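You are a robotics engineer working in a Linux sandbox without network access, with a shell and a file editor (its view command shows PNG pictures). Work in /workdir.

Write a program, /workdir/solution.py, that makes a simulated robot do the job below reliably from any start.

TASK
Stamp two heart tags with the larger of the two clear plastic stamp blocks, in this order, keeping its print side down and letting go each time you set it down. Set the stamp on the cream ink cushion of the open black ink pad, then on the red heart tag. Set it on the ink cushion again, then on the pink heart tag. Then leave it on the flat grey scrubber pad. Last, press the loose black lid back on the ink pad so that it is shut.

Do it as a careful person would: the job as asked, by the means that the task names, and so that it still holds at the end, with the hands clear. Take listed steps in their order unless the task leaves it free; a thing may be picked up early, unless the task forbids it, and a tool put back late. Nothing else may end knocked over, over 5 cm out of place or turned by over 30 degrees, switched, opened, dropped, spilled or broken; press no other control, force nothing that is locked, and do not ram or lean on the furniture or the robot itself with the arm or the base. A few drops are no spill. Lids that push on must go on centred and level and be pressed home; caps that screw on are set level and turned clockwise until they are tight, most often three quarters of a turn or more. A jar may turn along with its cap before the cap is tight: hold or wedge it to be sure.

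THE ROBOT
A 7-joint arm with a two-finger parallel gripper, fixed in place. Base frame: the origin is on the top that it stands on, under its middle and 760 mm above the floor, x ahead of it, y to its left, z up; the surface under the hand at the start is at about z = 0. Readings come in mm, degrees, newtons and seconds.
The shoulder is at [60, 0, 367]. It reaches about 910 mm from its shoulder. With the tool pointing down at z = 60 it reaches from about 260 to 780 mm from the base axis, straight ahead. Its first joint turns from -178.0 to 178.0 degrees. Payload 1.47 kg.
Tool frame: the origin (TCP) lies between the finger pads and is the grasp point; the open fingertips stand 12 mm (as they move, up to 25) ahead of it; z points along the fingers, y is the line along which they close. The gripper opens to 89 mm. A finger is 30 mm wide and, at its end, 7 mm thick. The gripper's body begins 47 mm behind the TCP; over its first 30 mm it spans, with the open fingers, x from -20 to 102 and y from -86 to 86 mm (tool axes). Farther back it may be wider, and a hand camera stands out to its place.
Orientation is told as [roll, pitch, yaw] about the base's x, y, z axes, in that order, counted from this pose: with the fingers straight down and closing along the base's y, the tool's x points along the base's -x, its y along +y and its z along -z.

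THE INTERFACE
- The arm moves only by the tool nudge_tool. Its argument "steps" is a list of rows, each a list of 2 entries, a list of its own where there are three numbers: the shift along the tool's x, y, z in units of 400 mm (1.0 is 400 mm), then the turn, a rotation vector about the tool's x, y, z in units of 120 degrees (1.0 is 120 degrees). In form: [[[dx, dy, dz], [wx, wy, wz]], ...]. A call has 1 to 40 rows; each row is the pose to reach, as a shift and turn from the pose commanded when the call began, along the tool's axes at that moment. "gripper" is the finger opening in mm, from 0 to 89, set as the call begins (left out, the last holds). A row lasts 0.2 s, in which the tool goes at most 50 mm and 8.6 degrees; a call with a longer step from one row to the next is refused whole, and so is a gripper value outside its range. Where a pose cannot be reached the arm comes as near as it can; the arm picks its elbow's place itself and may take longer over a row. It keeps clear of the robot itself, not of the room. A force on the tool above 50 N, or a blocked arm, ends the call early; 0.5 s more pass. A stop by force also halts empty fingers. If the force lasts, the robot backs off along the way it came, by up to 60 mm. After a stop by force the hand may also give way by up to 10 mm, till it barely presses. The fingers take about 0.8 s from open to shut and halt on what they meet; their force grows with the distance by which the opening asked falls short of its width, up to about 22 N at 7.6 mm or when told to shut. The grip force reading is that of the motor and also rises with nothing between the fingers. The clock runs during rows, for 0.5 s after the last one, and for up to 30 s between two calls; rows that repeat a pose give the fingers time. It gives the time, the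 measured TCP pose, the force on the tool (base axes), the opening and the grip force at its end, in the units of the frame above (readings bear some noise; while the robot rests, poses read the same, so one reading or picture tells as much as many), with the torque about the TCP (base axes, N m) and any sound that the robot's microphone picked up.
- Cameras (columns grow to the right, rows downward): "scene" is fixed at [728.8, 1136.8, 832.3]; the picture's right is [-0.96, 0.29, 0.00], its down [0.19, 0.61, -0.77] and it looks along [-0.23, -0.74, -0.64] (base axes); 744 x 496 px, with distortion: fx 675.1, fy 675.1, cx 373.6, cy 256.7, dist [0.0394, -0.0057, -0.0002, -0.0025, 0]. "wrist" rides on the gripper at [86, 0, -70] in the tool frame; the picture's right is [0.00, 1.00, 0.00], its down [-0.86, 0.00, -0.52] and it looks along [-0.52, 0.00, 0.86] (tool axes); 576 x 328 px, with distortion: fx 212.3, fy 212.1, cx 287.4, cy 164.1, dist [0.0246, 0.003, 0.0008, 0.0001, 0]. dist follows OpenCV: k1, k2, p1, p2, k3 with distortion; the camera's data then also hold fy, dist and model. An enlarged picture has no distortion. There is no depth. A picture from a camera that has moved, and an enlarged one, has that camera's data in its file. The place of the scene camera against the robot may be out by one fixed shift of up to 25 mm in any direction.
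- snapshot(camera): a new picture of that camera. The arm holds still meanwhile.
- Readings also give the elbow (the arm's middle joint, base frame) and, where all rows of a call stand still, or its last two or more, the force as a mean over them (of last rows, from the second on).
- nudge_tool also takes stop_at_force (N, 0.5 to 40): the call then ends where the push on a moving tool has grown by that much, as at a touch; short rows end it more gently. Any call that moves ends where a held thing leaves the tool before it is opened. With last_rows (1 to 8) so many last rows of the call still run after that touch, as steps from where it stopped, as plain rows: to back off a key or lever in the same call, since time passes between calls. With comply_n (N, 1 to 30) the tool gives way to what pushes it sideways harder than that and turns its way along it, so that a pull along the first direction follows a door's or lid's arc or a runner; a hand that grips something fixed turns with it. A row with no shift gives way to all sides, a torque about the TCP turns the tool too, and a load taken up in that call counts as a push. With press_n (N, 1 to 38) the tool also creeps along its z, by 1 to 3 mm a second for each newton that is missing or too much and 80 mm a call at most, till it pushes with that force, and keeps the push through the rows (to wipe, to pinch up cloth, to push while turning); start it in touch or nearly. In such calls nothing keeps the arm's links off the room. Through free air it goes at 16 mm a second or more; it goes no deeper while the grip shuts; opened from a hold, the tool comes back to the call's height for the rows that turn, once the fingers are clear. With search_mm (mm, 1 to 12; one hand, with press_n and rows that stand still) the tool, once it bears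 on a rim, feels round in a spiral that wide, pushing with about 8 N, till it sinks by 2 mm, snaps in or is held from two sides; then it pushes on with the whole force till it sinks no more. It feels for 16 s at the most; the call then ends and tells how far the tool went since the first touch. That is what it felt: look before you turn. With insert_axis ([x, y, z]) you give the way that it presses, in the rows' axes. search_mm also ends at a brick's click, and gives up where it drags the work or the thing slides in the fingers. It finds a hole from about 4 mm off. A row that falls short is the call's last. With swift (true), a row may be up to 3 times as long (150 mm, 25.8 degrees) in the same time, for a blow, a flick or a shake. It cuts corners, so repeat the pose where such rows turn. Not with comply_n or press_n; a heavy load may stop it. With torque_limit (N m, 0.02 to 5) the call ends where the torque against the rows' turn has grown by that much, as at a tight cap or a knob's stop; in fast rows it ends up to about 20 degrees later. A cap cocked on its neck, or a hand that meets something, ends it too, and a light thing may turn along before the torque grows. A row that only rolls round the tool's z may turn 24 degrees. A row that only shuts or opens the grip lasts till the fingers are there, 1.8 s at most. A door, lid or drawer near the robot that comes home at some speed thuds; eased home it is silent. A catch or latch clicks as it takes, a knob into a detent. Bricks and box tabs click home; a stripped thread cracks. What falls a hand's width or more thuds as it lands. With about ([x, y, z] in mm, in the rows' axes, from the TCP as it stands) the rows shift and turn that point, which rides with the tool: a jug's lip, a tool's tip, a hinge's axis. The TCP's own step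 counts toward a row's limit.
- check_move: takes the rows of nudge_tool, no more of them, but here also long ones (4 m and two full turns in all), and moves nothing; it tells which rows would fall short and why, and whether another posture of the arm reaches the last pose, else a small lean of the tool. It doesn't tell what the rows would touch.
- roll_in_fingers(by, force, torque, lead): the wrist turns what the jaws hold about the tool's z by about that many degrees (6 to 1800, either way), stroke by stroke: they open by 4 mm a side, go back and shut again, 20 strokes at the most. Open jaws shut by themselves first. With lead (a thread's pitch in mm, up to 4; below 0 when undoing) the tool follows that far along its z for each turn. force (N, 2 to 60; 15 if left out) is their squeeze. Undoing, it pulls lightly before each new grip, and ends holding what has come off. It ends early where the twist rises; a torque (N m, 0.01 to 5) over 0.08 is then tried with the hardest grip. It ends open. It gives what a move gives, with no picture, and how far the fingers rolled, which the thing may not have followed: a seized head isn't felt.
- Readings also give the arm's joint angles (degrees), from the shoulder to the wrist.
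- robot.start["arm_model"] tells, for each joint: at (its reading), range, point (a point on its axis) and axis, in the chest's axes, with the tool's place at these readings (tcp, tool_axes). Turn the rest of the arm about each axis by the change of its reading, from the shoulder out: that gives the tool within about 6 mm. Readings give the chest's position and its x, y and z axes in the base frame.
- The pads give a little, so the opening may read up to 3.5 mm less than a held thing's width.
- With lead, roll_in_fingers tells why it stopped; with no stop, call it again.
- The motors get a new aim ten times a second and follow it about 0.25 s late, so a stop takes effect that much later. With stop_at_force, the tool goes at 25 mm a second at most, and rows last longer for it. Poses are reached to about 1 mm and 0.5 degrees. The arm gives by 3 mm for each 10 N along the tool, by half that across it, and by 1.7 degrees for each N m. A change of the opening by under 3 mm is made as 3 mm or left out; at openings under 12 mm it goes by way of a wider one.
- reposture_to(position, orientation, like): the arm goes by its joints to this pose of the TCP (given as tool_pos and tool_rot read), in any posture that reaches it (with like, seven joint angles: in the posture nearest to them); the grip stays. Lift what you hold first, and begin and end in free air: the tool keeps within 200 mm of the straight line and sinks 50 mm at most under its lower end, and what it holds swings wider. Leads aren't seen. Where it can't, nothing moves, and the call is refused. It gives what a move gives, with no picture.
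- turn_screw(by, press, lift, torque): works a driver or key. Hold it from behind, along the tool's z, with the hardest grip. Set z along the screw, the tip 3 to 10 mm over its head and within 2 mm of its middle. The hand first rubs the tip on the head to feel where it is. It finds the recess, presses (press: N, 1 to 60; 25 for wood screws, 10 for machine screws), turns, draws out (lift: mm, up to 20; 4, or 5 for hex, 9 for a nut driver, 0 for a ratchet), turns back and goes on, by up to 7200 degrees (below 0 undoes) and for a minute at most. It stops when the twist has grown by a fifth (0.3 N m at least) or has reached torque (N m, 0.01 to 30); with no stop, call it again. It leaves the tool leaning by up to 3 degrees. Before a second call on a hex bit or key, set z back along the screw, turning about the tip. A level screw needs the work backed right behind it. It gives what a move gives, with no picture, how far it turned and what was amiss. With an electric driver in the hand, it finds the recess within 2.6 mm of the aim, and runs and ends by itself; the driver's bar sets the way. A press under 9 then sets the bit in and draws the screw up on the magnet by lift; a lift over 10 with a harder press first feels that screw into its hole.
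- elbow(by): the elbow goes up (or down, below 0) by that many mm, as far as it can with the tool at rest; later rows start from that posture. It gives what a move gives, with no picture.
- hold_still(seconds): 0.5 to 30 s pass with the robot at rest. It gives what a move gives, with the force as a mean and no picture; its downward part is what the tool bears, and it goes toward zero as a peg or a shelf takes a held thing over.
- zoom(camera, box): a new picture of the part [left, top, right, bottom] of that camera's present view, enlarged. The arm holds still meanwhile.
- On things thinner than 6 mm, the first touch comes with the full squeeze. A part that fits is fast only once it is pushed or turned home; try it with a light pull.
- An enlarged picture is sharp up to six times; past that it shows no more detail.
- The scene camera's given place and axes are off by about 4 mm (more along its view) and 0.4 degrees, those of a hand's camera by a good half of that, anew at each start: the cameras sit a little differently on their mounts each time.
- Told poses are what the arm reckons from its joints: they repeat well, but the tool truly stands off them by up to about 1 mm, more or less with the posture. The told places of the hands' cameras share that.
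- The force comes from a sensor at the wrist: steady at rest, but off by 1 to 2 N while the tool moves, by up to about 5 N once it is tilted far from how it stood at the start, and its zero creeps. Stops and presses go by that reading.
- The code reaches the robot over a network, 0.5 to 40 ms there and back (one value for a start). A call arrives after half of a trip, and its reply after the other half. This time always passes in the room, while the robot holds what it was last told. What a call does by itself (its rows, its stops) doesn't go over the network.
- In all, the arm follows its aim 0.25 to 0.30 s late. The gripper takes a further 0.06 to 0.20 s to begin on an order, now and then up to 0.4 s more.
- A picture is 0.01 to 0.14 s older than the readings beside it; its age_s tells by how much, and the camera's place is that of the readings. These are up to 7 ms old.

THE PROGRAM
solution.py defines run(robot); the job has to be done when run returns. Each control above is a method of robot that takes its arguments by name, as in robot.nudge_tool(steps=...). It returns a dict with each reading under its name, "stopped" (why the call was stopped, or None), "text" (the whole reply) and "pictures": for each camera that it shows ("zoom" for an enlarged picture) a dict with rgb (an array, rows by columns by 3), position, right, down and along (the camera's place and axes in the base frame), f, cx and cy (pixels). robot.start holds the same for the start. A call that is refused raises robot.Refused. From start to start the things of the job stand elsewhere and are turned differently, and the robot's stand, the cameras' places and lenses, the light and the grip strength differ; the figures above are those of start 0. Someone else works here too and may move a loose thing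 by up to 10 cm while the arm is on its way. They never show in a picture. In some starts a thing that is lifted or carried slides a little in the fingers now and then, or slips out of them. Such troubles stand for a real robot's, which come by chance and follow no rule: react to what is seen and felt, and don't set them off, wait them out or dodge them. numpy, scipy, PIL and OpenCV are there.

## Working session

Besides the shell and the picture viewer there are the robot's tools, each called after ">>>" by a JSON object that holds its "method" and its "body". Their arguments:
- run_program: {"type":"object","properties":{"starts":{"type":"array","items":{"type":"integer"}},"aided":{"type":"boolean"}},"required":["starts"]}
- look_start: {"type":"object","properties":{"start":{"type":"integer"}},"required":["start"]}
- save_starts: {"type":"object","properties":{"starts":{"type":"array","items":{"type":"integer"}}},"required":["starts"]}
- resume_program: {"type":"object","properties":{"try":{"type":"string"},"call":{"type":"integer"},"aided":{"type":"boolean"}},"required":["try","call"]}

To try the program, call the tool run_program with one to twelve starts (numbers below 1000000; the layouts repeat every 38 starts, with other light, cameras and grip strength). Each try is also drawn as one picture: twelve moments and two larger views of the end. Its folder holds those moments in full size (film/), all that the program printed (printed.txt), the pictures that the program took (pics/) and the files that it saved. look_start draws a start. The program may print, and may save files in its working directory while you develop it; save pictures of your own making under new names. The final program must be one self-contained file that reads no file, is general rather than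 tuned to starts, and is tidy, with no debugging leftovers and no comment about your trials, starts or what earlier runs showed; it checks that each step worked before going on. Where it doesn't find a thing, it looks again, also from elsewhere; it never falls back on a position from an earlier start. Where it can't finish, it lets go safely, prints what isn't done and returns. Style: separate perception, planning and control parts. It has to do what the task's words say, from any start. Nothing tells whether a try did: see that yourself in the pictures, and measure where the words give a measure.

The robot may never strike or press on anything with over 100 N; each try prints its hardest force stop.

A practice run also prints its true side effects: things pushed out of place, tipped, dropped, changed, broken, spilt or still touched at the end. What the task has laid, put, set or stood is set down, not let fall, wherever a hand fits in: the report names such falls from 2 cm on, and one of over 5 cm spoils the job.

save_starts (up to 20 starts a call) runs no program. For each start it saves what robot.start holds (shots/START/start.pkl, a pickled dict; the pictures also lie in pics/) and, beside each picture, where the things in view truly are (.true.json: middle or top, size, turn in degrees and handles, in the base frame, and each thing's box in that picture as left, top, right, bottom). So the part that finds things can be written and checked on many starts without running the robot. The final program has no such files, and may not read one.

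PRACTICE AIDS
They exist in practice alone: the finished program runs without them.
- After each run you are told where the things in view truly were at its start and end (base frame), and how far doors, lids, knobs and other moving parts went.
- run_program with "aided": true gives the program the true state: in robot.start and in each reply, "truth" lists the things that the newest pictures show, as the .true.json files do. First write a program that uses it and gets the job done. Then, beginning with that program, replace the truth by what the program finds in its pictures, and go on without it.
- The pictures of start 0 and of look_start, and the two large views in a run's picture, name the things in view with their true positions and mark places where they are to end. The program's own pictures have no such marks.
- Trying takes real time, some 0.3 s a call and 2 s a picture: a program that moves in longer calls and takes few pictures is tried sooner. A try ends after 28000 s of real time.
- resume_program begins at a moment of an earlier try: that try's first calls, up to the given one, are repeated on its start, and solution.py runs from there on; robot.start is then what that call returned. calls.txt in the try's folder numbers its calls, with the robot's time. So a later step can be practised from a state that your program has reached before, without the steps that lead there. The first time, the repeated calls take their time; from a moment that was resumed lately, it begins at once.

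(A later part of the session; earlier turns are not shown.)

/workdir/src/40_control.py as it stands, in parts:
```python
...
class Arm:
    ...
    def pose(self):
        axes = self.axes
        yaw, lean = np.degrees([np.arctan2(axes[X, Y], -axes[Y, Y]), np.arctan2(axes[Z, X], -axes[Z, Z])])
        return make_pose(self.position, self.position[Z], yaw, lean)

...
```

```bash
cd /workdir && cat > dev/tr.sh <<'EOF'
#!/bin/bash
# compact trace: tr.sh dir
sed -e 's/large clear //g; s/ heart tag//g; s/ink pad //g; s/ink cu/cu/g; s/ pad//g; s/stopped in row/STOP/; s/; the commanded pose.*one//; s/: the force on the tool changed.*stop_at_force//; s/stop_at_force/sf/; s/nudge //; s/ {}//; s/, / /g; s/  */ /g' /workdir/runs/$1/trace.txt | grep -v -E '^[0-9]+ (zoom|snapshot)$' | grep -v -E 'measure stamp.* s0\.[0-3]' | grep -v 'fit_outline' | cut -c1-${2:-170}
EOF
chmod +x dev/tr.sh; dev/tr.sh 008_start0 | sed -n '/^88 /,$p'; grep -E 'stopped in row' runs/008_start0/trace.txt | tail -2 | cut -c100-500
```

```text
88 t97.1 rows16 -> [524.1 205.7 139.7] [0.1 0.0 -111.4] F[0.0 0.2 0.1] g78.1/0 J[15 23 8 119 -5 36 -40] 
 measure stamp [431.7 220.0] 50.00 3.00 -> stamp[408.9 241.6 f3.0 y40.9 s0.74]
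 measure stamp [431.7 220.0] 50.00 14.00 -> stamp[419.1 245.2 f14.0 y-3.4 s0.53]
 plan_grasp stamp[408.9 241.6 f3.0 y40.9 s0.74] red[674.0 34.2 f3.0 y248.0 s0.92] -> [408.9 241.6 26.3 18.4 0.0]
98 t102.2 rows12 -> [408.3 241.2 97.1] [-0.3 -0.2 -161.5] F[-0.2 0.3 -0.2] g78.1/0 J[30 18 3 138 -2 23 17] 
 measure stamp [408.9 241.6] 20.00 3.00 -> stamp[409.5 241.0 f3.0 y-3.4 s0.79]
100 t103.6 rows4 -> [409.0 240.4 60.7] [0.0 0.2 -161.0] F[0.1 0.4 -0.1] g78.1/0 J[31 24 2 137 -4 17 18] 
101 t104.7 rows3 -> [410.1 241.3 46.8] [0.2 0.0 -160.7] F[0.0 0.0 0.0] g78.1/0 J[31 27 2 136 -4 15 18] 
102 t106.5 rows4 {'sf': 6.0} -> [409.7 241.3 26.3] [0.2 0.0 -160.7] F[0.1 0.2 0.1] g78.1/0 J[32 31 1 135 -4 13 19] 
103 t108.0 rows5 {'gripper': 50.0} -> [409.9 241.5 26.6] [-0.2 -0.1 -160.7] F[0.0 0.3 0.3] g60.0/20 J[31 31 2 135 -4 13 18] 
104 t110.8 rows11 -> [625.7 44.5 53.2] [0.1 0.0 168.4] F[0.0 0.4 -0.6] g60.0/20 J[8 43 -3 103 4 33 13] 
 held stamp[625.2 44.6 f29.6 y-34.1 s0.00] -> (stamp[625.2 45.2 f29.6 y-34.1 s0.40],0.00)
 measure red [674.0 34.2] 20.00 3.00 -> red[677.9 38.7 f3.0 y249.0 s0.92]
107 t112.5 rows5 -> [678.1 37.8 53.4] [-0.3 0.1 167.9] F[0.2 0.2 -0.5] g60.0/20 J[6 51 -3 88 4 40 12] 
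108 t114.8 rows14 {'sf': 3.0} -> [679.0 37.6 29.5] [0.2 0.0 167.9] F[0.2 0.1 0.4] g60.0/20 J[6 54 -3 86 4 39 13] STOP 7: the force on the tool changed by as much as was a
109 t116.3 rows5 {'gripper': 78.0} -> [679.0 37.5 29.5] [0.2 0.0 167.9] F[0.1 0.4 0.0] g78.1/0 J[6 54 -3 86 4 39 13] 
110 t117.8 rows5 -> [678.2 37.4 99.8] [-0.3 -0.1 167.9] F[0.2 0.1 -0.3] g78.1/0 J[6 45 -3 89 4 45 12] 
 measure stamp [678.5 38.3] 20.00 3.30 -> stamp[676.7 38.3 f3.3 y9.8 s0.69]
 measure red [677.9 38.7] 20.00 3.00 -> red[677.3 38.1 f3.0 y249.0 s0.65]
## done: set the stamp on the red
 plan_grasp stamp[676.7 38.3 f3.3 y9.8 s0.69] cushion[529.4 503.1 f0.3 y110.6 s0.80] -> [676.7 38.3 26.6 -12.7 0.0]
113 t119.2 rows3 -> [677.2 38.5 96.9] [0.2 -0.1 167.4] F[0.1 0.5 0.2] g78.1/0 J[7 46 -4 89 4 45 13] 
 measure stamp [676.7 38.3] 20.00 3.30 -> stamp[676.7 38.3 f3.3 y10.9 s0.69]
115 t120.7 rows4 -> [676.7 38.4 61.3] [-0.2 0.0 168.2] F[0.2 0.5 0.0] g78.1/0 J[6 50 -3 88 4 41 12] 
116 t121.8 rows3 -> [676.9 38.1 46.1] [-0.2 0.0 168.2] F[-0.1 0.3 -0.2] g78.1/0 J[6 52 -3 88 4 39 12] 
117 t123.5 rows3 {'sf': 6.0} -> [676.6 37.8 26.9] [0.3 0.0 168.7] F[0.2 0.2 0.0] g78.1/0 J[6 54 -3 87 4 38 12] 
118 t125.0 rows5 {'gripper': 50.0} -> [676.6 37.8 27.1] [0.3 0.0 168.7] F[-0.3 0.1 0.4] g60.0/20 J[6 54 -3 87 4 38 12] 
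119 t130.3 rows23 -> [488.9 476.9 55.7] [-0.3 0.3 -148.0] F[-0.2 0.1 -0.4] g60.0/20 J[43 54 6 81 -7 44 19] 
 held stamp[489.0 477.0 f31.9 y9.5 s0.00] -> (stamp[494.4 481.2 f31.9 y9.5 s0.36],0.00)
 measure cushion [529.4 503.1] 20.00 0.26 -> cushion[529.4 503.6 f0.5 y110.7 s0.83]
122 t131.9 rows4 -> [523.2 499.5 55.3] [0.4 0.3 -148.0] F[-0.3 0.1 -0.3] g60.0/20 J[43 63 5 63 -7 52 18] 
123 t133.5 rows13 {'sf': 3.0} -> [524.2 500.0 44.4] [-0.3 0.4 -148.0] F[0.1 0.1 0.4] g60.0/20 J[43 65 6 63 -6 51 18] STOP 4: the force on the tool changed by as much as w
124 t135.0 rows5 {'gripper': 78.0} -> [524.2 500.0 44.4] [-0.3 0.4 -148.0] F[0.1 0.3 0.1] g78.1/0 J[43 65 6 63 -6 51 18] 
125 t136.5 rows5 -> [523.2 499.8 114.7] [0.4 0.3 -148.0] F[0.1 0.5 -0.1] g78.1/0 J[43 57 6 65 -6 57 18] 
 measure stamp [529.8 504.3] 20.00 14.54 -> stamp[524.4 500.1 f14.5 y9.8 s0.75]
 measure cushion [529.4 503.6] 20.00 0.54 -> cushion[529.4 503.0 f0.1 y110.6 s0.82]
## done: set the stamp on the cushion
 plan_grasp stamp[524.4 500.1 f14.5 y9.8 s0.75] pink[532.7 250.2 f3.0 y229.0 s0.93] -> [524.4 500.1 37.9 32.2 0.0]
128 t138.3 rows3 -> [524.6 500.6 107.5] [0.0 0.0 -147.5] F[0.2 0.2 0.2] g78.1/0 J[43 58 6 64 -6 57 17] 
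 measure stamp [524.4 500.1] 20.00 14.54 -> stamp[524.4 500.1 f14.5 y8.6 s0.75]
130 t139.7 rows4 -> [524.7 499.9 73.3] [0.0 0.0 -148.8] F[0.2 0.3 0.2] g78.1/0 J[43 62 6 63 -6 54 18] 
131 t140.8 rows3 -> [523.8 500.1 57.5] [0.0 0.0 -148.8] F[0.0 0.3 0.1] g78.1/0 J[43 64 5 63 -6 53 19] 
132 t142.6 rows3 {'sf': 6.0} -> [523.9 499.8 37.9] [0.0 0.0 -148.8] F[-0.2 0.3 0.1] g78.1/0 J[43 66 5 62 -6 51 19] 
133 t144.5 rows5 {'gripper': 50.0} -> [523.8 499.9 38.1] [0.0 0.0 -149.1] F[-0.1 0.5 0.3] g60.5/20 J[43 66 5 62 -6 51 19] 
134 t149.3 rows21 -> [490.4 277.5 53.7] [0.1 0.2 147.9] F[0.1 0.1 -0.3] g60.5/20 J[39 36 -6 117 8 26 59] 
 held stamp[491.0 277.1 f30.1 y-54.6 s0.00] -> (stamp[490.4 277.7 f30.1 y-54.6 s0.45],0.00)
 measure pink [532.7 250.2] 20.00 3.00 -> pink[536.9 254.7 f3.0 y229.0 s0.92]
137 t151.0 rows5 -> [536.6 254.0 52.9] [0.1 0.2 147.9] F[0.3 0.2 -0.5] g60.5/20 J[34 39 -6 110 8 29 54] 
138 t153.6 rows14 {'sf': 3.0} -> [537.4 254.5 27.5] [-0.3 0.0 147.9] F[0.3 0.3 0.1] g60.5/20 J[34 43 -5 109 9 27 53] STOP 8: the force on the tool changed by as much as w
139 t155.1 rows5 {'gripper': 78.0} -> [536.9 254.2 27.4] [0.2 0.1 147.9] F[-0.2 0.3 0.1] g78.1/0 J[34 43 -6 109 8 27 54] 
140 t156.6 rows5 -> [536.1 253.5 96.9] [-0.1 -0.1 147.9] F[0.1 0.5 -0.1] g78.1/0 J[35 33 -7 111 7 34 54] 
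 measure stamp [537.3 254.8] 20.00 3.30 -> stamp[536.7 253.6 f3.3 y36.4 s0.72]
 measure pink [536.9 254.7] 20.00 3.00 -> pink[536.3 254.7 f3.0 y229.0 s0.91]
## done: set the stamp on the pink
 plan_grasp stamp[536.7 253.6 f3.3 y36.4 s0.72] scrubber[466.4 365.7 f0.0 y144.5 s0.99] -> [536.7 253.6 26.6 -31.1 0.0]
143 t158.2 rows3 -> [536.8 254.1 96.8] [-0.1 -0.1 148.9] F[0.3 0.2 0.2] g78.1/0 J[35 33 -7 111 7 34 53] 
 measure stamp [536.7 253.6] 20.00 3.30 -> stamp[537.3 253.6 f3.3 y36.4 s0.73]
145 t159.6 rows4 -> [537.4 253.1 61.7] [0.1 0.2 148.9] F[0.2 0.2 0.0] g78.1/0 J[34 38 -6 110 7 30 53] 
146 t160.7 rows3 -> [537.7 254.4 46.5] [0.1 0.1 148.9] F[-0.1 0.1 0.0] g78.1/0 J[34 41 -6 110 8 29 53] 
147 t162.5 rows3 {'sf': 6.0} -> [537.6 253.6 26.7] [-0.3 0.0 148.9] F[0.1 0.4 0.1] g78.1/0 J[33 43 -5 109 8 27 52] 
148 t164.0 rows5 {'gripper': 50.0} -> [537.6 253.7 26.9] [0.2 0.1 148.9] F[-0.1 0.3 0.7] g60.0/20 J[34 43 -6 109 8 27 53] 
149 t167.8 rows16 -> [422.4 343.7 53.6] [-0.3 0.1 -153.2] F[0.3 0.2 -0.4] g60.0/19 J[37 34 5 120 -6 24 21] 
 held stamp[422.2 343.6 f30.0 y4.3 s0.00] -> (stamp[428.8 347.8 f30.0 y4.3 s0.30],0.00)
 measure scrubber [466.4 365.7] 20.00 0.00 -> scrubber[470.0 373.8 f0.0 y144.5 s0.98]
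152 t169.7 rows4 -> [463.7 369.7 54.0] [0.2 0.2 -152.7] F[0.1 0.2 -0.3] g60.0/19 J[37 40 5 108 -7 30 20] 
153 t171.0 rows13 {'sf': 3.0} -> [462.9 369.4 44.4] [0.2 0.2 -152.7] F[0.3 0.5 0.4] g60.0/19 J[37 41 5 108 -7 29 20] STOP 3: the force on the tool changed by as much as w
154 t172.5 rows5 {'gripper': 78.0} -> [463.0 369.3 44.4] [-0.1 -0.2 -152.7] F[0.0 0.1 0.0] g78.1/0 J[37 42 5 108 -6 30 19] 
155 t174.0 rows5 -> [463.0 369.0 113.9] [-0.1 -0.2 -152.7] F[0.4 0.3 0.1] g78.1/0 J[36 32 6 110 -5 37 19] 
 measure stamp [469.3 373.6] 20.00 14.00 -> stamp[462.1 370.0 f14.0 y5.2 s0.76]
 measure scrubber [470.0 373.8] 20.00 0.00 -> scrubber[470.3 373.8 f0.0 y144.5 s0.97]
## done: set the stamp on the scrubber
158 t176.2 rows5 {'gripper': 83.0} -> [463.1 369.0 113.7] [-0.1 -0.2 -152.7] F[0.1 0.4 0.0] g83.2/0 J[36 32 6 110 -5 37 19] 
 plan_grasp lid[290.1 177.8 f0.0 y45.2 s0.84] cushion[529.4 503.0 f0.1 y110.6 s0.82] -> [290.1 177.8 22.3 45.2 0.0]
159 t178.9 rows11 -> [289.3 178.2 92.3] [0.1 0.1 -135.0] F[0.3 0.2 0.2] g83.2/0 J[27 2 10 165 -2 12 -5] 
 measure lid [290.1 177.8] 20.00 0.00 -> lid[290.3 177.5 f0.9 y45.2 s0.80]
161 t180.4 rows4 -> [290.9 178.1 58.1] [0.1 0.1 -135.0] F[0.0 0.1 -0.3] g83.2/0 J[30 12 3 163 -13 3 2] 
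162 t181.6 rows3 -> [289.8 176.7 43.1] [0.1 0.1 -134.5] F[0.2 0.1 -0.1] g83.2/0 J[34 17 0 162 -14 0 3] 
163 t183.3 rows3 {'sf': 6.0} -> [289.8 177.1 23.5] [0.1 0.1 -134.5] F[0.3 0.3 -0.2] g83.2/0 J[37 22 -3 161 -14 -4 3] 
164 t184.8 rows5 {'gripper': 50.0} -> [289.9 177.1 23.5] [-0.3 -0.1 -134.5] F[0.2 0.2 0.1] g65.3/22 J[35 22 -1 161 -15 -3 3] 
165 t189.8 rows22 -> [546.9 455.6 53.0] [-0.1 -0.1 -69.5] F[0.0 0.3 -0.1] g65.3/22 J[30 62 20 69 -22 51 -56] 
 held lid[546.7 456.1 f30.4 y110.5 s0.00] -> (lid[546.4 456.6 f31.3 y110.3 s0.93],-0.08)
 measure cushion [529.4 503.0] 20.00 0.10 -> cushion[528.0 503.8 f0.2 y110.7 s0.95]
168 t191.7 rows5 -> [528.4 502.9 53.1] [0.2 -0.3 -69.0] F[0.0 0.2 -0.1] g65.3/22 J[36 67 19 59 -22 56 -53] 
169 t192.8 rows3 -> [528.7 503.0 40.7] [-0.2 0.0 -69.0] F[0.3 0.1 -0.2] g65.3/22 J[36 69 19 58 -22 55 -54] 
170 t196.3 rows15 {'sf': 10.0} -> [530.1 504.3 29.2] [0.4 0.0 -69.1] F[-0.7 -0.2 8.3] g65.3/22 J[36 71 19 57 -22 54 -54] snap 
171 t198.3 rows5 {'gripper': 83.0} -> [528.6 503.0 21.5] [-0.2 0.3 -69.1] F[0.0 0.2 -0.1] g83.2/0 J[36 72 19 56 -22 54 -54] 
172 t199.8 rows5 -> [529.2 503.5 92.1] [-0.1 0.0 -69.1] F[0.3 0.1 -0.2] g83.2/0 J[35 63 20 60 -21 59 -54] 
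173 t201.3 rows5 {'gripper': 20.0} -> [529.2 503.5 92.1] [-0.1 0.0 -69.1] F[0.2 0.5 -0.1] g20.3/0 J[35 63 20 60 -21 59 -54] 
174 t202.6 rows4 -> [527.5 503.8 56.6] [-0.1 0.0 -69.1] F[0.2 0.4 -0.2] g20.3/0 J[36 67 19 59 -22 56 -54] 
175 t206.8 rows16 {'sf': 18.0} -> [530.8 506.9 42.1] [0.4 0.2 -69.2] F[-0.2 -0.2 1.8] g20.3/0 J[36 70 19 57 -22 55 -54] STOP 16: the force on the tool changed by as much 
176 t208.3 rows5 -> [528.7 503.9 91.1] [0.3 0.2 -69.1] F[0.3 0.1 0.2] g20.3/0 J[35 63 20 61 -21 58 -54] 
177 t209.8 rows5 {'gripper': 89.0} -> [528.9 503.4 91.0] [-0.3 0.2 -69.1] F[0.3 0.3 -0.2] g88.8/0 J[35 63 20 60 -21 59 -54] 
 measure lid [529.6 505.3] 20.00 6.01 -> lid[533.1 508.2 f7.0 y110.8 s0.81]
## done: shut the ink
179 t211.1 rows2 -> [528.4 503.3 134.9] [-0.2 0.2 -69.1] F[0.2 0.3 0.0] g88.8/0 J[35 59 21 61 -20 62 -54] 
5, 0.4] g60.0/19 J[37, 41, 5, 108, -7, 29, 20] stopped in row 3: the force on the tool changed by as much as was asked; the commanded pose now lies on the row's line, as far along as the tool got  
0.2, 1.8] g20.3/0 J[36, 70, 19, 57, -22, 55, -54] stopped in row 16: the force on the tool changed by as much as was asked; the commanded pose now lies on the row's line, as far along as the tool got  
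```

```bash
cd /workdir && wc -l src/*.py && cat build.sh && cat src/10_head.py && cat dev/trace.py && cat dev/tr.sh
```

```text
  201 src/10_head.py
  372 src/20_perc.py
  223 src/30_plan.py
  102 src/40_control.py
  275 src/50_job.py
 1173 total
#!/bin/bash
cd /workdir; cat src/*.py > solution.py; [ "$1" = dev ] && cat dev/trace.py >> solution.py; python3 -m py_compile solution.py && wc -l solution.py; rm -rf __pycache__
"""Stamp two heart tags with the large clear stamp, park it on the scrubber and shut the ink pad.

Lengths are in mm, angles in degrees and forces in N, in the robot's base frame unless noted.
A tool pose is [x, y, z, yaw, lean]: yaw is the heading of the hand camera's side of the tool,
and lean tips the fingers towards that side.
"""
from dataclasses import dataclass, replace
from functools import cached_property
from itertools import product

import cv2
import numpy as np
from scipy import ndimage, optimize, signal, sparse
from scipy.sparse.csgraph import dijkstra
from scipy.spatial.transform import Rotation

# ======================================================================================
# The robot and the things
# ======================================================================================

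X, Y, Z, YAW, LEAN = range(5)
TOOL_AT_ZERO = np.diag([-1.0, 1.0, -1.0])       # tool axes where tool_rot reads zero
SHOULDER = np.array([60.0, 0.0, 367.0])
WRIST_BEHIND_TCP, WRIST_OFF_AXIS, WRIST_REACH = 247.0, 76.0, 649.0
PLATE_CENTRE, PLATE_SIZE, PLATE_TOP = (0.0, 45.0), (270.0, 360.0), 118.0
CAMERA_IN_TOOL = np.array([86.0, 0.0, -70.0])
WIDE_OPEN, FINGER_HALF_WIDTH = 89.0, 15.0

MAT_TOP = 3.0
LOW_CLUTTER, TALL_CLUTTER = 20.0, 62.0          # heights taken for whatever else lies about
LID_SIZE, LID_HEIGHT = (94.0, 65.0), 11.0
CUSHION_SIZE, CUSHION_TOP = (76.6, 51.5), 14.0
PAD_RIM, PAD_SHUT = 10.3, 5.8                   # the lid's lower edge on the rim and pressed home
FELT_SIZE, SCRUBBER_SIZE, SCRUBBER_TOP = (128.0, 88.0), (140.0, 100.0), 14.0
STAMP_RIMS = ((4.0, 30.7), (12.0, 31.3))        # height and mean radius of the block's two rims


def wrap(angle, period=360.0):
    return (angle + period / 2) % period - period / 2


def heading(angle):
    return np.array([np.cos(np.radians(angle)), np.sin(np.radians(angle))])


def turned(points, angle):
    """Flat points turned counter-clockwise about the origin."""
    c, s = heading(angle)
    return np.asarray(points) @ np.array([[c, s], [-s, c]])


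def azimuth(point):
    return np.degrees(np.arctan2(point[Y] - SHOULDER[Y], point[X] - SHOULDER[X]))


def radius(point):
    return np.hypot(point[X] - SHOULDER[X], point[Y] - SHOULDER[Y])


def at_height(points, z):
    points = np.asarray(points, float)
    return np.concatenate([points, np.full(points.shape[:-1] + (1,), z)], axis=-1)


def make_pose(xy, z, yaw, lean):
    """A pose whose yaw lies within half a turn of straight outward, as the wrist's range does."""
    return np.array([xy[X], xy[Y], z, azimuth(xy) + wrap(yaw - azimuth(xy)), lean], float)


def swivel(pose):
    return pose[YAW] - azimuth(pose)


def shifted(pose, ahead=0.0, up=0.0, left=0.0):
    """The pose moved level towards its camera side, up and to the left."""
    return pose + np.array([*turned((ahead, left), pose[YAW]), up, 0.0, 0.0])


def tool_axes(pose):
    turn = Rotation.from_euler("ZY", [pose[YAW], -pose[LEAN]], degrees=True)
    return turn.as_matrix() * [1, -1, -1]


def tip_reach(opening):
    """How far the fingertips stand ahead of the TCP at an opening."""
    return float(np.interp(opening, [0, 20, 40, 62, 70, 80, 89],
                           [24.2, 25.1, 24.0, 20.5, 18.6, 15.6, 12.2]))


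def tip_drop(opening, lean):
    """How far the fingertips' lowest corner hangs under the TCP."""
    c, s = heading(lean)
    return tip_reach(opening) * c + FINGER_HALF_WIDTH * abs(s)


def box_corners(xs, ys, zs):
    return np.array(list(product(xs, ys, zs)), float)


def rounded_rectangle(size, corner, inset=0.0):
    """Outline of a rectangle with round corners, drawn in by inset."""
    core = np.array(size) / 2 - corner
    return np.array([core * signs + (corner - inset) * heading(90 * quarter + angle)
                     for quarter, signs in enumerate([(1, 1), (-1, 1), (-1, -1), (1, -1)])
                     for angle in np.linspace(0, 90, 5)])


def rounded_block(size, corner, bottom, top, fillet):
    """Points whose convex hull is a block with round corners and a round top edge."""
    rings = [at_height(rounded_rectangle(size, corner), bottom)]
    for c, s in map(heading, (0, 30, 60, 90)):
        rings.append(at_height(rounded_rectangle(size, corner, fillet * (1 - c)), top - fillet * (1 - s)))
    return np.vstack(rings)


def heart_outline():
    half = np.array([(0, -18.7), (5, -15), (10, -10.5), (14.5, -5.2), (18, 0.5), (19.4, 5.5),
                     (18.5, 11), (15, 14.8), (10.5, 16), (7, 15.8), (4.5, 19.2), (0, 20.7)])
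    return np.vstack([half, half[-2:0:-1] * [-1, 1]])


def scallop(mean_radius, depth=1.35, count=192):
    """Points and normal directions (radians) of the stamp block's eight-lobed rim."""
    phi = np.linspace(0, 2 * np.pi, count, endpoint=False)
    r = mean_radius + depth * np.cos(8 * phi)
    normal = phi + np.arctan2(8 * depth * np.sin(8 * phi), r)
    return np.column_stack([r * np.cos(phi), r * np.sin(phi)]), normal


@dataclass(frozen=True, eq=False)
class Grip:
    """How the fingers take a thing."""
    width: float            # opening that holds it
    turn: float             # the tool's yaw against the thing's
    leans: tuple            # leans at which the pads still have a good hold


@dataclass(frozen=True, eq=False)
class Kind:
    """What a thing looks like from above."""
    name: str
    face: np.ndarray        # outline of what it is told by
    footprint: np.ndarray   # outline of the whole thing
    height: float
    period: float           # the turn after which it looks the same
    sure: float             # least score of a true match in an enlarged picture
    rests_at: float = 0.0   # usual height of its foot
    colour: str = ""
    surround: str = ""      # colour round the face; "" for anything but its own
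    body: np.ndarray = None  # convex shape whose outline can be measured finely
    grip: Grip = None

    @property
    def extent(self):
        return float(np.linalg.norm(self.footprint, axis=1).max())


PAD_OUTLINE = rounded_rectangle(LID_SIZE, 4.4)
STAMP_OUTLINE = scallop(31.3, count=48)[0]

STAMP = Kind("large clear stamp", STAMP_OUTLINE, STAMP_OUTLINE, 13.0, 45, 0.55, MAT_TOP,
             grip=Grip(60.0, 22.5, (0, 4, 8, 12, 15, 18, -5, -10)))
LID = Kind("ink pad lid", PAD_OUTLINE, PAD_OUTLINE, LID_HEIGHT, 180, 0.6, colour="black",
           body=rounded_block(LID_SIZE, 4.4, 0.0, LID_HEIGHT, 2.4),
           grip=Grip(65.0, 0.0, (0, 4, 8, 12, 16, 20, 24, 28, -5, -10, -15)))
CUSHION = Kind("ink cushion", rounded_rectangle(CUSHION_SIZE, 1.4), PAD_OUTLINE, CUSHION_TOP, 180, 0.45,
               colour="cream", surround="dark",
               body=rounded_block(CUSHION_SIZE, 1.4, PAD_RIM, CUSHION_TOP, 0.3))
SCRUBBER = Kind("scrubber pad", rounded_rectangle(FELT_SIZE, 3), rounded_rectangle(SCRUBBER_SIZE, 6),
                SCRUBBER_TOP, 180, 0.7, colour="grey", surround="light")
RED_TAG = Kind("red heart tag", heart_outline(), heart_outline(), 0.3, 360, 0.65, MAT_TOP, "red")
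PINK_TAG = Kind("pink heart tag", heart_outline(), heart_outline(), 0.3, 360, 0.6, MAT_TOP, "pink")
KINDS = (STAMP, LID, CUSHION, SCRUBBER, RED_TAG, PINK_TAG)


@dataclass(frozen=True, eq=False)
class Sighting:
    """Where a thing was seen."""
    kind: Kind
    xy: np.ndarray
    foot: float
    yaw: float
    score: float = 0.0

    @property
    def top(self):
        return self.foot + self.kind.height

    def distance(self, other):
        return float(np.linalg.norm(self.xy - other.xy))

    def outline(self, margin=0.0):
        points = self.kind.footprint
        points = points * (1 + margin / np.linalg.norm(points, axis=1, keepdims=True))
        return turned(points, self.yaw) + self.xy

    def solid(self, margin=0.0):
        """Points whose convex hull holds the thing."""
        return np.vstack([at_height(self.outline(margin), z) for z in (self.foot, self.top)])




# ---- development trace (not part of the final program) ----
_log=[]
def _fmt(x):
    if isinstance(x,Sighting): return '%s[%.1f %.1f f%.1f y%.1f s%.2f]'%(x.kind.name,*x.xy,x.foot,x.yaw,x.score)
    if isinstance(x,Kind): return x.name
    if isinstance(x,Hold): return 'hold[%s tw%.1f l%.1f]'%(np.round(x.offset,1),x.twist,x.lean)
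    if isinstance(x,np.ndarray): return str(np.round(x,1).tolist()) if x.size<8 else 'arr'
    if isinstance(x,(tuple,list)): return '('+','.join(map(_fmt,x))+')' if len(x)<8 else 'list'
    if isinstance(x,float): return '%.2f'%x
    if isinstance(x,(View,Terrain,Job,Eyes,Arm)): return ''
    return str(x)[:40]
def _tr(f,name):
    def g(*a,**k):
        r=f(*a,**k); _log.append('    %s %s -> %s'%(name,' '.join(map(_fmt,a)),_fmt(r))); return r
    return g
for _n in ('measure','fit_outline','camera_shift','plan_grasp'): globals()[_n]=_tr(globals()[_n],_n)
Eyes.held=_tr(Eyes.held,'held')
class _Robot:
    def __init__(s,r): s.r=r; s.start=r.start; s.Refused=r.Refused; s.n=0
    def __getattr__(s,n):
        def g(**k):
            r=getattr(s.r,n)(**k); s.n+=1
            if n in('zoom','snapshot'): _log.append('%d %s'%(s.n,n))
            else: _log.append('%d %s t%.1f rows%d %s -> %s %s F%s g%.1f/%.0f J%s %s %s %s'%(s.n,n[:5],r['time_s'],len(k.get('steps',[])),{a:b for a,b in k.items() if a in('gripper','stop_at_force')},r['tool_pos'],r['tool_rot'],r['wrist_force'],r['grip_width'],r['grasp_force'],[int(j) for j in r['joint angles']],r['stopped'] or '',r.get('heard',''),'SHORT '+r['text'][:300] if 'short' in r['text'] else ''))
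            return r
        return g
_run=run; _print=print
def print(*a):
    _log.append('## '+' '.join(map(str,a)))
    if not str(a[0]).startswith('done'): _print(*a)
def run(robot):
    try: _run(_Robot(robot))
    finally: open('trace.txt','w').write('\n'.join(_log)+'\n')
#!/bin/bash
# compact trace: tr.sh dir
sed -e 's/large clear //g; s/ heart tag//g; s/ink pad //g; s/ink cu/cu/g; s/ pad//g; s/stopped in row/STOP/; s/; the commanded pose.*one//; s/: the force on the tool changed.*stop_at_force//; s/stop_at_force/sf/; s/nudge //; s/ {}//; s/, / /g; s/  */ /g' /workdir/runs/$1/trace.txt | grep -v -E '^[0-9]+ (zoom|snapshot)$' | grep -v -E 'measure stamp.* s0\.[0-3]' | grep -v 'fit_outline' | cut -c1-${2:-170}
```

```bash
cd /workdir && cat src/20_perc.py
```

```text
# ======================================================================================
# Perception
# ======================================================================================

def ramp(values, zero, one):
    return np.clip((values - zero) / (one - zero), 0, 1)


def band(values, low, high, soft):
    return ramp(values, low - soft, low) * ramp(values, high + soft, high)


def ground_grid(centre, half, step):
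    """Flat points of a square grid, rows along y and columns along x."""
    ticks = np.arange(-np.ceil(half / step), np.ceil(half / step) + 1) * step
    return np.stack(np.meshgrid(centre[X] + ticks, centre[Y] + ticks), axis=-1)


def fill_hull(image, pixels, value):
    corners = np.round(np.clip(pixels, -5000, 5000)).astype(np.int32)
    return cv2.fillConvexPoly(image, cv2.convexHull(corners), value)


def white_balance(picture):
    """Channel gains that make the bright, nearly neutral table top grey."""
    pixels = cv2.blur(picture["rgb"], (5, 5)).reshape(-1, 3) + 1.0
    pale = pixels[(pixels.min(1) > 0.75 * pixels.max(1)) & (pixels.max(1) < 250)]
    table = np.median(pale[pale[:, 1] >= np.median(pale[:, 1])], axis=0)
    return table[1] / table


def finger_hulls(opening):
    """For each finger, points (tool frame) whose hull covers it and its links."""
    inner, tip = opening / 2, tip_reach(opening)
    finger = np.vstack([box_corners((-17, 17), (inner - 2, inner + 9), (tip + 2,)),
                        box_corners((-17, 17), (inner - 4, inner + 14), (tip - 30,)),
                        box_corners((-12, 12), (inner - 4, 68), (-42,))])
    return [finger, finger * [1, -1, 1]]


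class View:
    """A picture, its camera and the pixels that the hand does not hide."""

    def __init__(self, picture, shift=(0, 0, 0), gains=(1, 1, 1), hidden_by=()):
        self.origin = np.asarray(picture["position"], float) + shift
        self.axes = np.array([picture["right"], picture["down"], picture["along"]], float)
        self.focal = np.array([picture["f"], picture.get("fy", picture["f"])], float)
        self.centre = np.array([picture["cx"], picture["cy"]], float)
        self.dist = picture.get("dist", np.zeros(5))
        self.rgb = picture["rgb"].astype(np.float32) * np.float32(gains)
        self.seen = np.ones(self.rgb.shape[:2], np.float32)
        self.seen[:3] = 0
        for part in hidden_by:
            fill_hull(self.seen, self.project(part), 0)

    def project(self, points):
        local = (points - self.origin) @ self.axes.T
        flat = local[..., :2] / np.maximum(local[..., 2:], 1.0)
        x, y = np.moveaxis(np.clip(flat, -4, 4), -1, 0)
        k1, k2, p1, p2, k3 = self.dist
        rr = x * x + y * y
        gain = 1 + rr * (k1 + rr * (k2 + rr * k3))
        return np.stack([x * gain + 2 * p1 * x * y + p2 * (rr + 2 * x * x),
                         y * gain + 2 * p2 * x * y + p1 * (rr + 2 * y * y)],
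                        axis=-1) * self.focal + self.centre

    def pixel_size(self, point):
        return float((point - self.origin) @ self.axes[2] / self.focal[0])

    def flatten(self, image, grid, z):
        """The image as it would lie on a level plane, and where that plane is seen."""
        pixels = self.project(at_height(grid, z)).astype(np.float32)
        flat = cv2.remap(image, pixels, None, cv2.INTER_LINEAR, borderMode=cv2.BORDER_REPLICATE)
        return flat, (cv2.remap(self.seen, pixels, None, cv2.INTER_LINEAR) > 0.99).astype(np.float32)

    @cached_property
    def colours(self):
        """How well each pixel fits each colour name, from 0 to 1."""
        red, green, blue = np.moveaxis(cv2.GaussianBlur(self.rgb, (0, 0), 0.8) + 4, -1, 0)
        warm, cool = np.log(red / green), np.log(blue / green)
        mat = band(warm, -0.7, -0.24, 0.08) * band(cool, 0.04, 0.28, 0.06)
        white = np.percentile(green / (1 - 0.3 * mat), 85)
        level = green / white
        return {
            "mat": mat * ramp(level, 0.2, 0.3),
            "table": band(warm, -0.04, 0.04, 0.04) * band(cool, -0.05, 0.05, 0.04) * ramp(level, 0.5, 0.6),
            "red": ramp(warm, 0.6, 0.75) * band(cool, 0.15, 0.7, 0.1),
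            "pink": band(warm, 0.28, 0.55, 0.12) * band(cool, 0.03, 0.22, 0.06) * ramp(level, 0.25, 0.35),
            "cream": band(warm, -0.06, 0.06, 0.06) * band(cool, -0.3, -0.09, 0.05) * ramp(level, 0.5, 0.65),
            "grey": band(level, 0.25, 0.56, 0.1) * band(cool, -0.15, 0.2, 0.1) * band(warm, -0.2, 0.4, 0.1),
            "black": ramp(level, 0.42, 0.3) * ramp(np.abs(blue - red) / white, 0.13, 0.08)
            * ramp(np.abs(green - red) / white, 0.13, 0.08),
            "dark": ramp(level, 0.65, 0.45),
            "light": ramp(level, 0.45, 0.58),
        }


def correlate(image, template):
    return signal.fftconvolve(image, template[::-1, ::-1], mode="same")


def colour_scores(view, kind, grid, step, foot, yaws):
    """For each yaw, how well the kind's colour fills its face and the surround borders it."""
    border = 5.0
    reach = int((kind.extent + border) / step) + 2
    inner, seen = view.flatten(view.colours[kind.colour], grid, foot + kind.height)
    outer = view.flatten(view.colours[kind.surround], grid, foot + kind.height)[0] if kind.surround else 1 - inner
    scores = np.ones((len(yaws),) + seen.shape, np.float32)
    for score, yaw in zip(scores, yaws):
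        face = np.zeros((2 * reach + 1, 2 * reach + 1), np.uint8)
        cv2.fillPoly(face, [np.round((turned(kind.face, yaw) / step + reach) * 16).astype(np.int32)], 1, shift=4)
        around = (cv2.distanceTransform(1 - face, cv2.DIST_L2, 5) * step <= border) & (face == 0)
        for image, mask in ((inner, face.astype(np.float32)), (outer, around.astype(np.float32))):
            score *= correlate(image * seen, mask) / np.maximum(correlate(seen, mask), 0.5 * mask.sum())
    return scores


def edge_directions(view, grid, step, z):
    """Edge direction on a level plane as a complex number of doubled angle; its size, up to 1,
    tells how clear the edge is, whatever its contrast or polarity."""
    flat, seen = view.flatten(view.rgb, grid, z)
    flat = cv2.GaussianBlur(np.log(flat + 20), (0, 0), 0.55)
    flat = np.dstack([flat.mean(axis=2), 1.5 * (flat[..., 0] - flat[..., 2])])
    slope = cv2.Sobel(flat, cv2.CV_32F, 1, 0) + 1j * cv2.Sobel(flat, cv2.CV_32F, 0, 1)
    energy = ndimage.gaussian_filter((np.abs(slope) ** 2).sum(axis=2), 0.75)
    field = ndimage.gaussian_filter((slope ** 2).sum(axis=2), 0.75)
    noise = np.percentile(energy[seen > 0], 20) if seen.any() else 1.0
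    return field / (energy + 2 * noise + 1e-6) * ndimage.minimum_filter(seen, 5)


def rim_scores(view, kind, grid, step, foot, yaws):
    """For each yaw, how well the picture's edges run along the stamp's two lobed rims."""
    reach = int(kind.extent / step) + 2
    scores = np.zeros((len(yaws),) + grid.shape[:2], np.float32)
    for z, size in STAMP_RIMS:
        field = edge_directions(view, grid, step, foot + z)
        points, normals = scallop(size)
        for score, yaw in zip(scores, yaws):
            columns, rows = np.round(turned(points, yaw) / step + reach).astype(int).T
            template = np.zeros((2 * reach + 1, 2 * reach + 1), np.complex64)
            template[rows, columns] = np.exp(-2j * (normals + np.radians(yaw))) / len(points)
            score += correlate(field, template).real / len(STAMP_RIMS)
    return scores


def match(view, kind, centre, search, foot, step, yaws, count=1):
    """The best separate places of a kind within search of centre."""
    grid = ground_grid(centre, search + kind.extent + 8, step)
    scores = (colour_scores if kind.colour else rim_scores)(view, kind, grid, step, foot, yaws)
    best = scores.max(axis=0) * (np.linalg.norm(grid - centre, axis=-1) <= search)
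    found = []
    for _ in range(count):
        row, column = np.unravel_index(np.argmax(best), best.shape)
        found.append(Sighting(kind, grid[row, column], foot, float(yaws[scores[:, row, column].argmax()]),
                              float(best[row, column])))
        best[np.linalg.norm(grid - grid[row, column], axis=-1) < kind.extent] = 0
    return found


def all_turns(kind):
    return np.linspace(0, kind.period, 18 if kind.colour else 6, endpoint=False)


def likely_places(view, kind, centre, search):
    """Places in a plain picture that deserve a closer look, each with the radius to search there.

    The clear stamp hardly shows in a plain picture, so all ground in view is offered, nearest first.
    """
    if kind.colour:
        found = match(view, kind, centre, search, kind.rests_at, 3.0, all_turns(kind), count=3)
        return [(place.xy, 20.0) for place in found if place.score > 0.55 * kind.sure]
    tiles = ground_grid(centre, search, 70.0)
    in_view = view.flatten(view.seen, tiles, kind.rests_at)[1] > 0
    tiles = tiles[in_view & (np.linalg.norm(tiles - centre, axis=-1) <= search + 20)]
    return [(xy, 50.0) for xy in sorted(tiles, key=lambda xy: np.linalg.norm(xy - centre))]


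def measure(view, kind, centre, search, foot):
    """The best match of a kind in an enlarged picture."""
    turns = all_turns(kind)
    rough = match(view, kind, centre, search, foot, 1.5 if kind.colour else 0.6, turns)[0]
    found = match(view, kind, rough.xy, 3, foot, 0.6, rough.yaw + np.linspace(-0.6, 0.6, 9) * turns[1])[0]
    if kind.body is None or found.score < kind.sure:
        return found
    fitted = fit_outline(view, found)[0]
    plausible = fitted.score > 0.6 and abs(fitted.foot - foot) < 25
    return replace(fitted, score=found.score) if plausible else replace(found, score=0.0)


def posed(body, x, y, z, yaw, pitch):
    return Rotation.from_euler("ZY", [yaw, pitch], degrees=True).apply(body) + [x, y, z]


def silhouette(view, body, params, count=300):
    """Body points along its outline in the picture, and the outward normals there.

    Only the top edge counts: a wall seen at a grazing angle mirrors the table.
    """
    pixels = view.project(posed(body, *params))
    hull = cv2.convexHull(pixels.astype(np.float32), returnPoints=False).ravel()
    sides = pixels[np.roll(hull, -1)] - pixels[hull]
    lengths = np.linalg.norm(sides, axis=1)
    ends = np.cumsum(lengths)
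    along = (np.arange(count) + 0.5) / count * ends[-1]
    side = np.searchsorted(ends, along)
    back = ((ends[side] - along) / lengths[side])[:, None]
    points = back * body[hull[side]] + (1 - back) * body[np.roll(hull, -1)[side]]
    normals = sides[side, ::-1] * [1, -1] / lengths[side, None]
    on_top = points[:, Z] > 0.3 * body[:, Z].min() + 0.7 * body[:, Z].max()
    return points[on_top], normals[on_top]


def nearest_edges(view, pixels, normals, reach, sign):
    """Offsets along the normals to the strongest step in brightness; which tracks are in view,
    and which of them hold a clear step."""
    grey = view.rgb.mean(axis=2)
    offsets = np.arange(-reach - 2, reach + 2.01, 0.5)
    tracks = (pixels[:, None] + offsets[:, None] * normals[:, None]).astype(np.float32)
    profiles = cv2.remap(cv2.GaussianBlur(grey, (0, 0), 0.8), tracks, None, cv2.INTER_CUBIC)
    slopes = sign * ndimage.gaussian_filter1d(profiles, 1.5, axis=1, order=1)
    peaks = slopes[:, 1:-1].argmax(axis=1) + 1
    before, top, after = (slopes[np.arange(len(peaks)), peaks + k] for k in (-1, 0, 1))
    found = offsets[peaks] + 0.25 * (before - after) / np.minimum(before - 2 * top + after, -1e-6)
    seen = cv2.remap(view.seen, tracks, None, cv2.INTER_LINEAR).min(axis=1) > 0.99
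    return found, seen, seen & (top > 0.02 * np.percentile(grey, 90)) & (top >= np.maximum(before, after))


def fit_outline(view, guess, free=(X, Y, Z, YAW)):
    """Fit the free ones of [x, y, foot, yaw, pitch] of a kind's body to its edges in the picture.

    Gives a sighting, scored by the share of the visible outline that lies on an edge, and the pitch.
    """
    body, sign = guess.kind.body, -1 if guess.kind.surround == "dark" else 1
    params, free, share = np.array([*guess.xy, guess.foot, guess.yaw, 0.0]), list(free), 0.0
    for reach in (6.0, 4.0, 2.0, 1.0):
        scale = view.pixel_size(params[:3])
        points, normals = silhouette(view, body, params)
        pixels = view.project(posed(points, *params))
        offsets, seen, sharp = nearest_edges(view, pixels, normals, np.ceil(reach / scale), sign)
        if sharp.sum() < 30:
            return replace(guess, score=0.0), 0.0
        edges = pixels + offsets[:, None] * normals

        def misfit(values):
            trial = params.copy()
            trial[free] = values
            return (((view.project(posed(points, *trial)) - edges) * normals).sum(axis=1) * scale)[sharp]

        fit = optimize.least_squares(misfit, params[free], loss="cauchy", f_scale=reach / 5)
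        params[free] = fit.x
        share = np.count_nonzero(np.abs(fit.fun) < max(0.5, scale)) / seen.sum()
    return Sighting(guess.kind, params[:2], params[Z], params[YAW], share), params[LEAN]


def camera_shift(axes, sightings, foot):
    """The hand camera's offset (tool frame) that makes one thing, seen with several tool axes,
    stand at one place and at the given foot height; and the worst disagreement left."""
    system = np.vstack([np.hstack([-turn, np.eye(3)[:, :2]]) for turn in axes])
    places = np.concatenate([[*seen.xy, seen.foot - foot] for seen in sightings])
    solution = np.linalg.lstsq(system, places, rcond=None)[0]
    return solution[:3], float(np.abs(system @ solution - places).max())


MAP_STEP = 5.0
MAP = ground_grid((450.0, 150.0), 500.0, MAP_STEP)


def map_cells(points):
    """Columns and rows of the map, as real numbers."""
    return (np.asarray(points)[..., :2] - MAP[0, 0]) / MAP_STEP


def largest_patch(mask):
    labels = ndimage.label(ndimage.binary_opening(mask, iterations=2))[0]
    return labels == 1 + np.argmax(np.bincount(labels.ravel(), minlength=2)[1:])


def carve(views, masks, z):
    """Map cells through which, at height z, some view sees one of its masked pixels."""
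    shown = [np.multiply(*view.flatten(mask, MAP, z)) for view, mask in zip(views, masks)]
    return np.max(shown, axis=0) > 0.5


def map_clutter(views, things):
    """Heights of what lies about apart from the given things, and which map cells are table.

    Space is free where a view sees bare mat or table through it.
    """
    mat_outline = MAP[largest_patch(carve(views, [view.colours["mat"] for view in views], MAT_TOP))]
    mat_outline = cv2.convexHull(mat_outline.astype(np.float32))[:, 0]
    along_edges = np.linspace(mat_outline, np.roll(mat_outline, 1, axis=0), 30, axis=1).reshape(-1, 2)
    bare = []
    for view in views:
        table = view.colours["table"].copy()
        cv2.fillPoly(table, [view.project(at_height(along_edges, MAT_TOP)).astype(np.int32)], 0)
        ground = cv2.morphologyEx(np.maximum(table, view.colours["mat"]), cv2.MORPH_CLOSE, np.ones((3, 3)))
        for thing in things:
            fill_hull(ground, view.project(thing.solid(margin=8.0)), 1)
        bare.append(ground)
    free_low, free_high = carve(views, bare, MAT_TOP), carve(views, bare, LOW_CLUTTER)
    surface = MAP[largest_patch(ndimage.binary_closing(free_low, iterations=2))]
    on_table = fill_hull(np.zeros(MAP.shape[:2], np.uint8), map_cells(surface), 1) > 0
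    inside = ndimage.binary_erosion(on_table, iterations=3)
    heights = np.full(MAP.shape[:2], MAT_TOP, np.float32)
    heights[ndimage.binary_opening(~free_low & inside, np.ones((2, 2)))] = LOW_CLUTTER
    tall = ndimage.binary_opening(~free_high & inside, np.ones((4, 4)))
    heights[ndimage.binary_dilation(tall, iterations=2)] = TALL_CLUTTER
    return heights, on_table


class Eyes:
    """The hand camera."""

    def __init__(self, robot, arm):
        self.robot, self.arm = robot, arm
        self.shift = np.zeros(3)
        picture = robot.snapshot(camera="wrist")["pictures"]["wrist"]
        self.gains = white_balance(picture)
        self.lens, self.lens_place = View(picture), (arm.position, arm.axes)

    def view(self, picture, masked):
        hand = [part @ self.arm.axes.T + self.arm.position for part in finger_hulls(self.arm.opening)]
        return View(picture, self.arm.axes @ self.shift, self.gains,
                    hand + [thing.solid(margin=3.0) for thing in masked])

    def plain(self, masked=()):
        return self.view(self.robot.snapshot(camera="wrist")["pictures"]["wrist"], masked)

    def enlarged(self, point, half, masked=()):
        """An enlarged view of everything within half of a point, as far as the camera sees it."""
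        position, axes = self.lens_place
        ring = at_height([point[:2] + half * heading(angle) for angle in range(0, 360, 30)], point[Z])
        pixels = self.lens.project(((ring - self.arm.position) @ self.arm.axes - self.shift) @ axes.T + position)
        frame = np.array(self.lens.seen.shape[::-1], float)
        low, high = np.clip(pixels.min(axis=0), 0, frame), np.clip(pixels.max(axis=0), 0, frame)
        size = frame * np.clip(((high - low) / frame).max(), 1 / 6, 0.95)
        corner = np.clip((low + high - size) / 2, 0, frame - size)
        reply = self.robot.zoom(camera="wrist", box=[int(edge) for edge in (*corner, *(corner + size))])
        return self.view(reply["pictures"]["zoom"], masked)

    def inspect(self, kind, xy, search, feet, masked=()):
        """The kind's sighting near a place, at the best of several foot heights, or None."""
        view = self.enlarged(at_height(xy, feet[0] + kind.height), kind.extent + search, masked)
        found = max((measure(view, kind, xy, search, foot) for foot in feet), key=lambda seen: seen.score)
        return found if found.score >= kind.sure else None

    def scan(self, view, kind, centre, search, masked=()):
        """The kind's sighting anywhere within search of centre in the present plain view, or None."""
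        feet = (MAT_TOP, CUSHION_TOP) if kind is STAMP else (kind.rests_at,)
        for xy, spread in likely_places(view, kind, centre, search):
            found = self.inspect(kind, xy, spread, feet, masked)
            if found:
                return found
        return None

    def find(self, last, masked=()):
        """A thing where it was last seen or else near there, or None."""
        return (self.inspect(last.kind, last.xy, 20.0, (last.foot,), masked)
                or self.scan(self.plain(masked), last.kind, last.xy, 125.0, masked))

    def held(self, expected):
        """The thing in the fingers and its pitch, or None if it does not show clearly."""
        kind = expected.kind
        view = self.enlarged(at_height(expected.xy, expected.top), kind.extent + 14)
        if kind.body is None:
            found = match(view, kind, expected.xy, 12.0, expected.foot, 0.6, [expected.yaw])[0]
            return (found, 0.0) if found.score > 0.5 * kind.sure else None
        fits = (fit_outline(view, replace(expected, xy=expected.xy + slid * heading(expected.yaw)), range(5))
                for slid in (0.0, 7.0, -7.0))
        return next((fit for fit in fits if fit[0].score > 0.75), None)
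```

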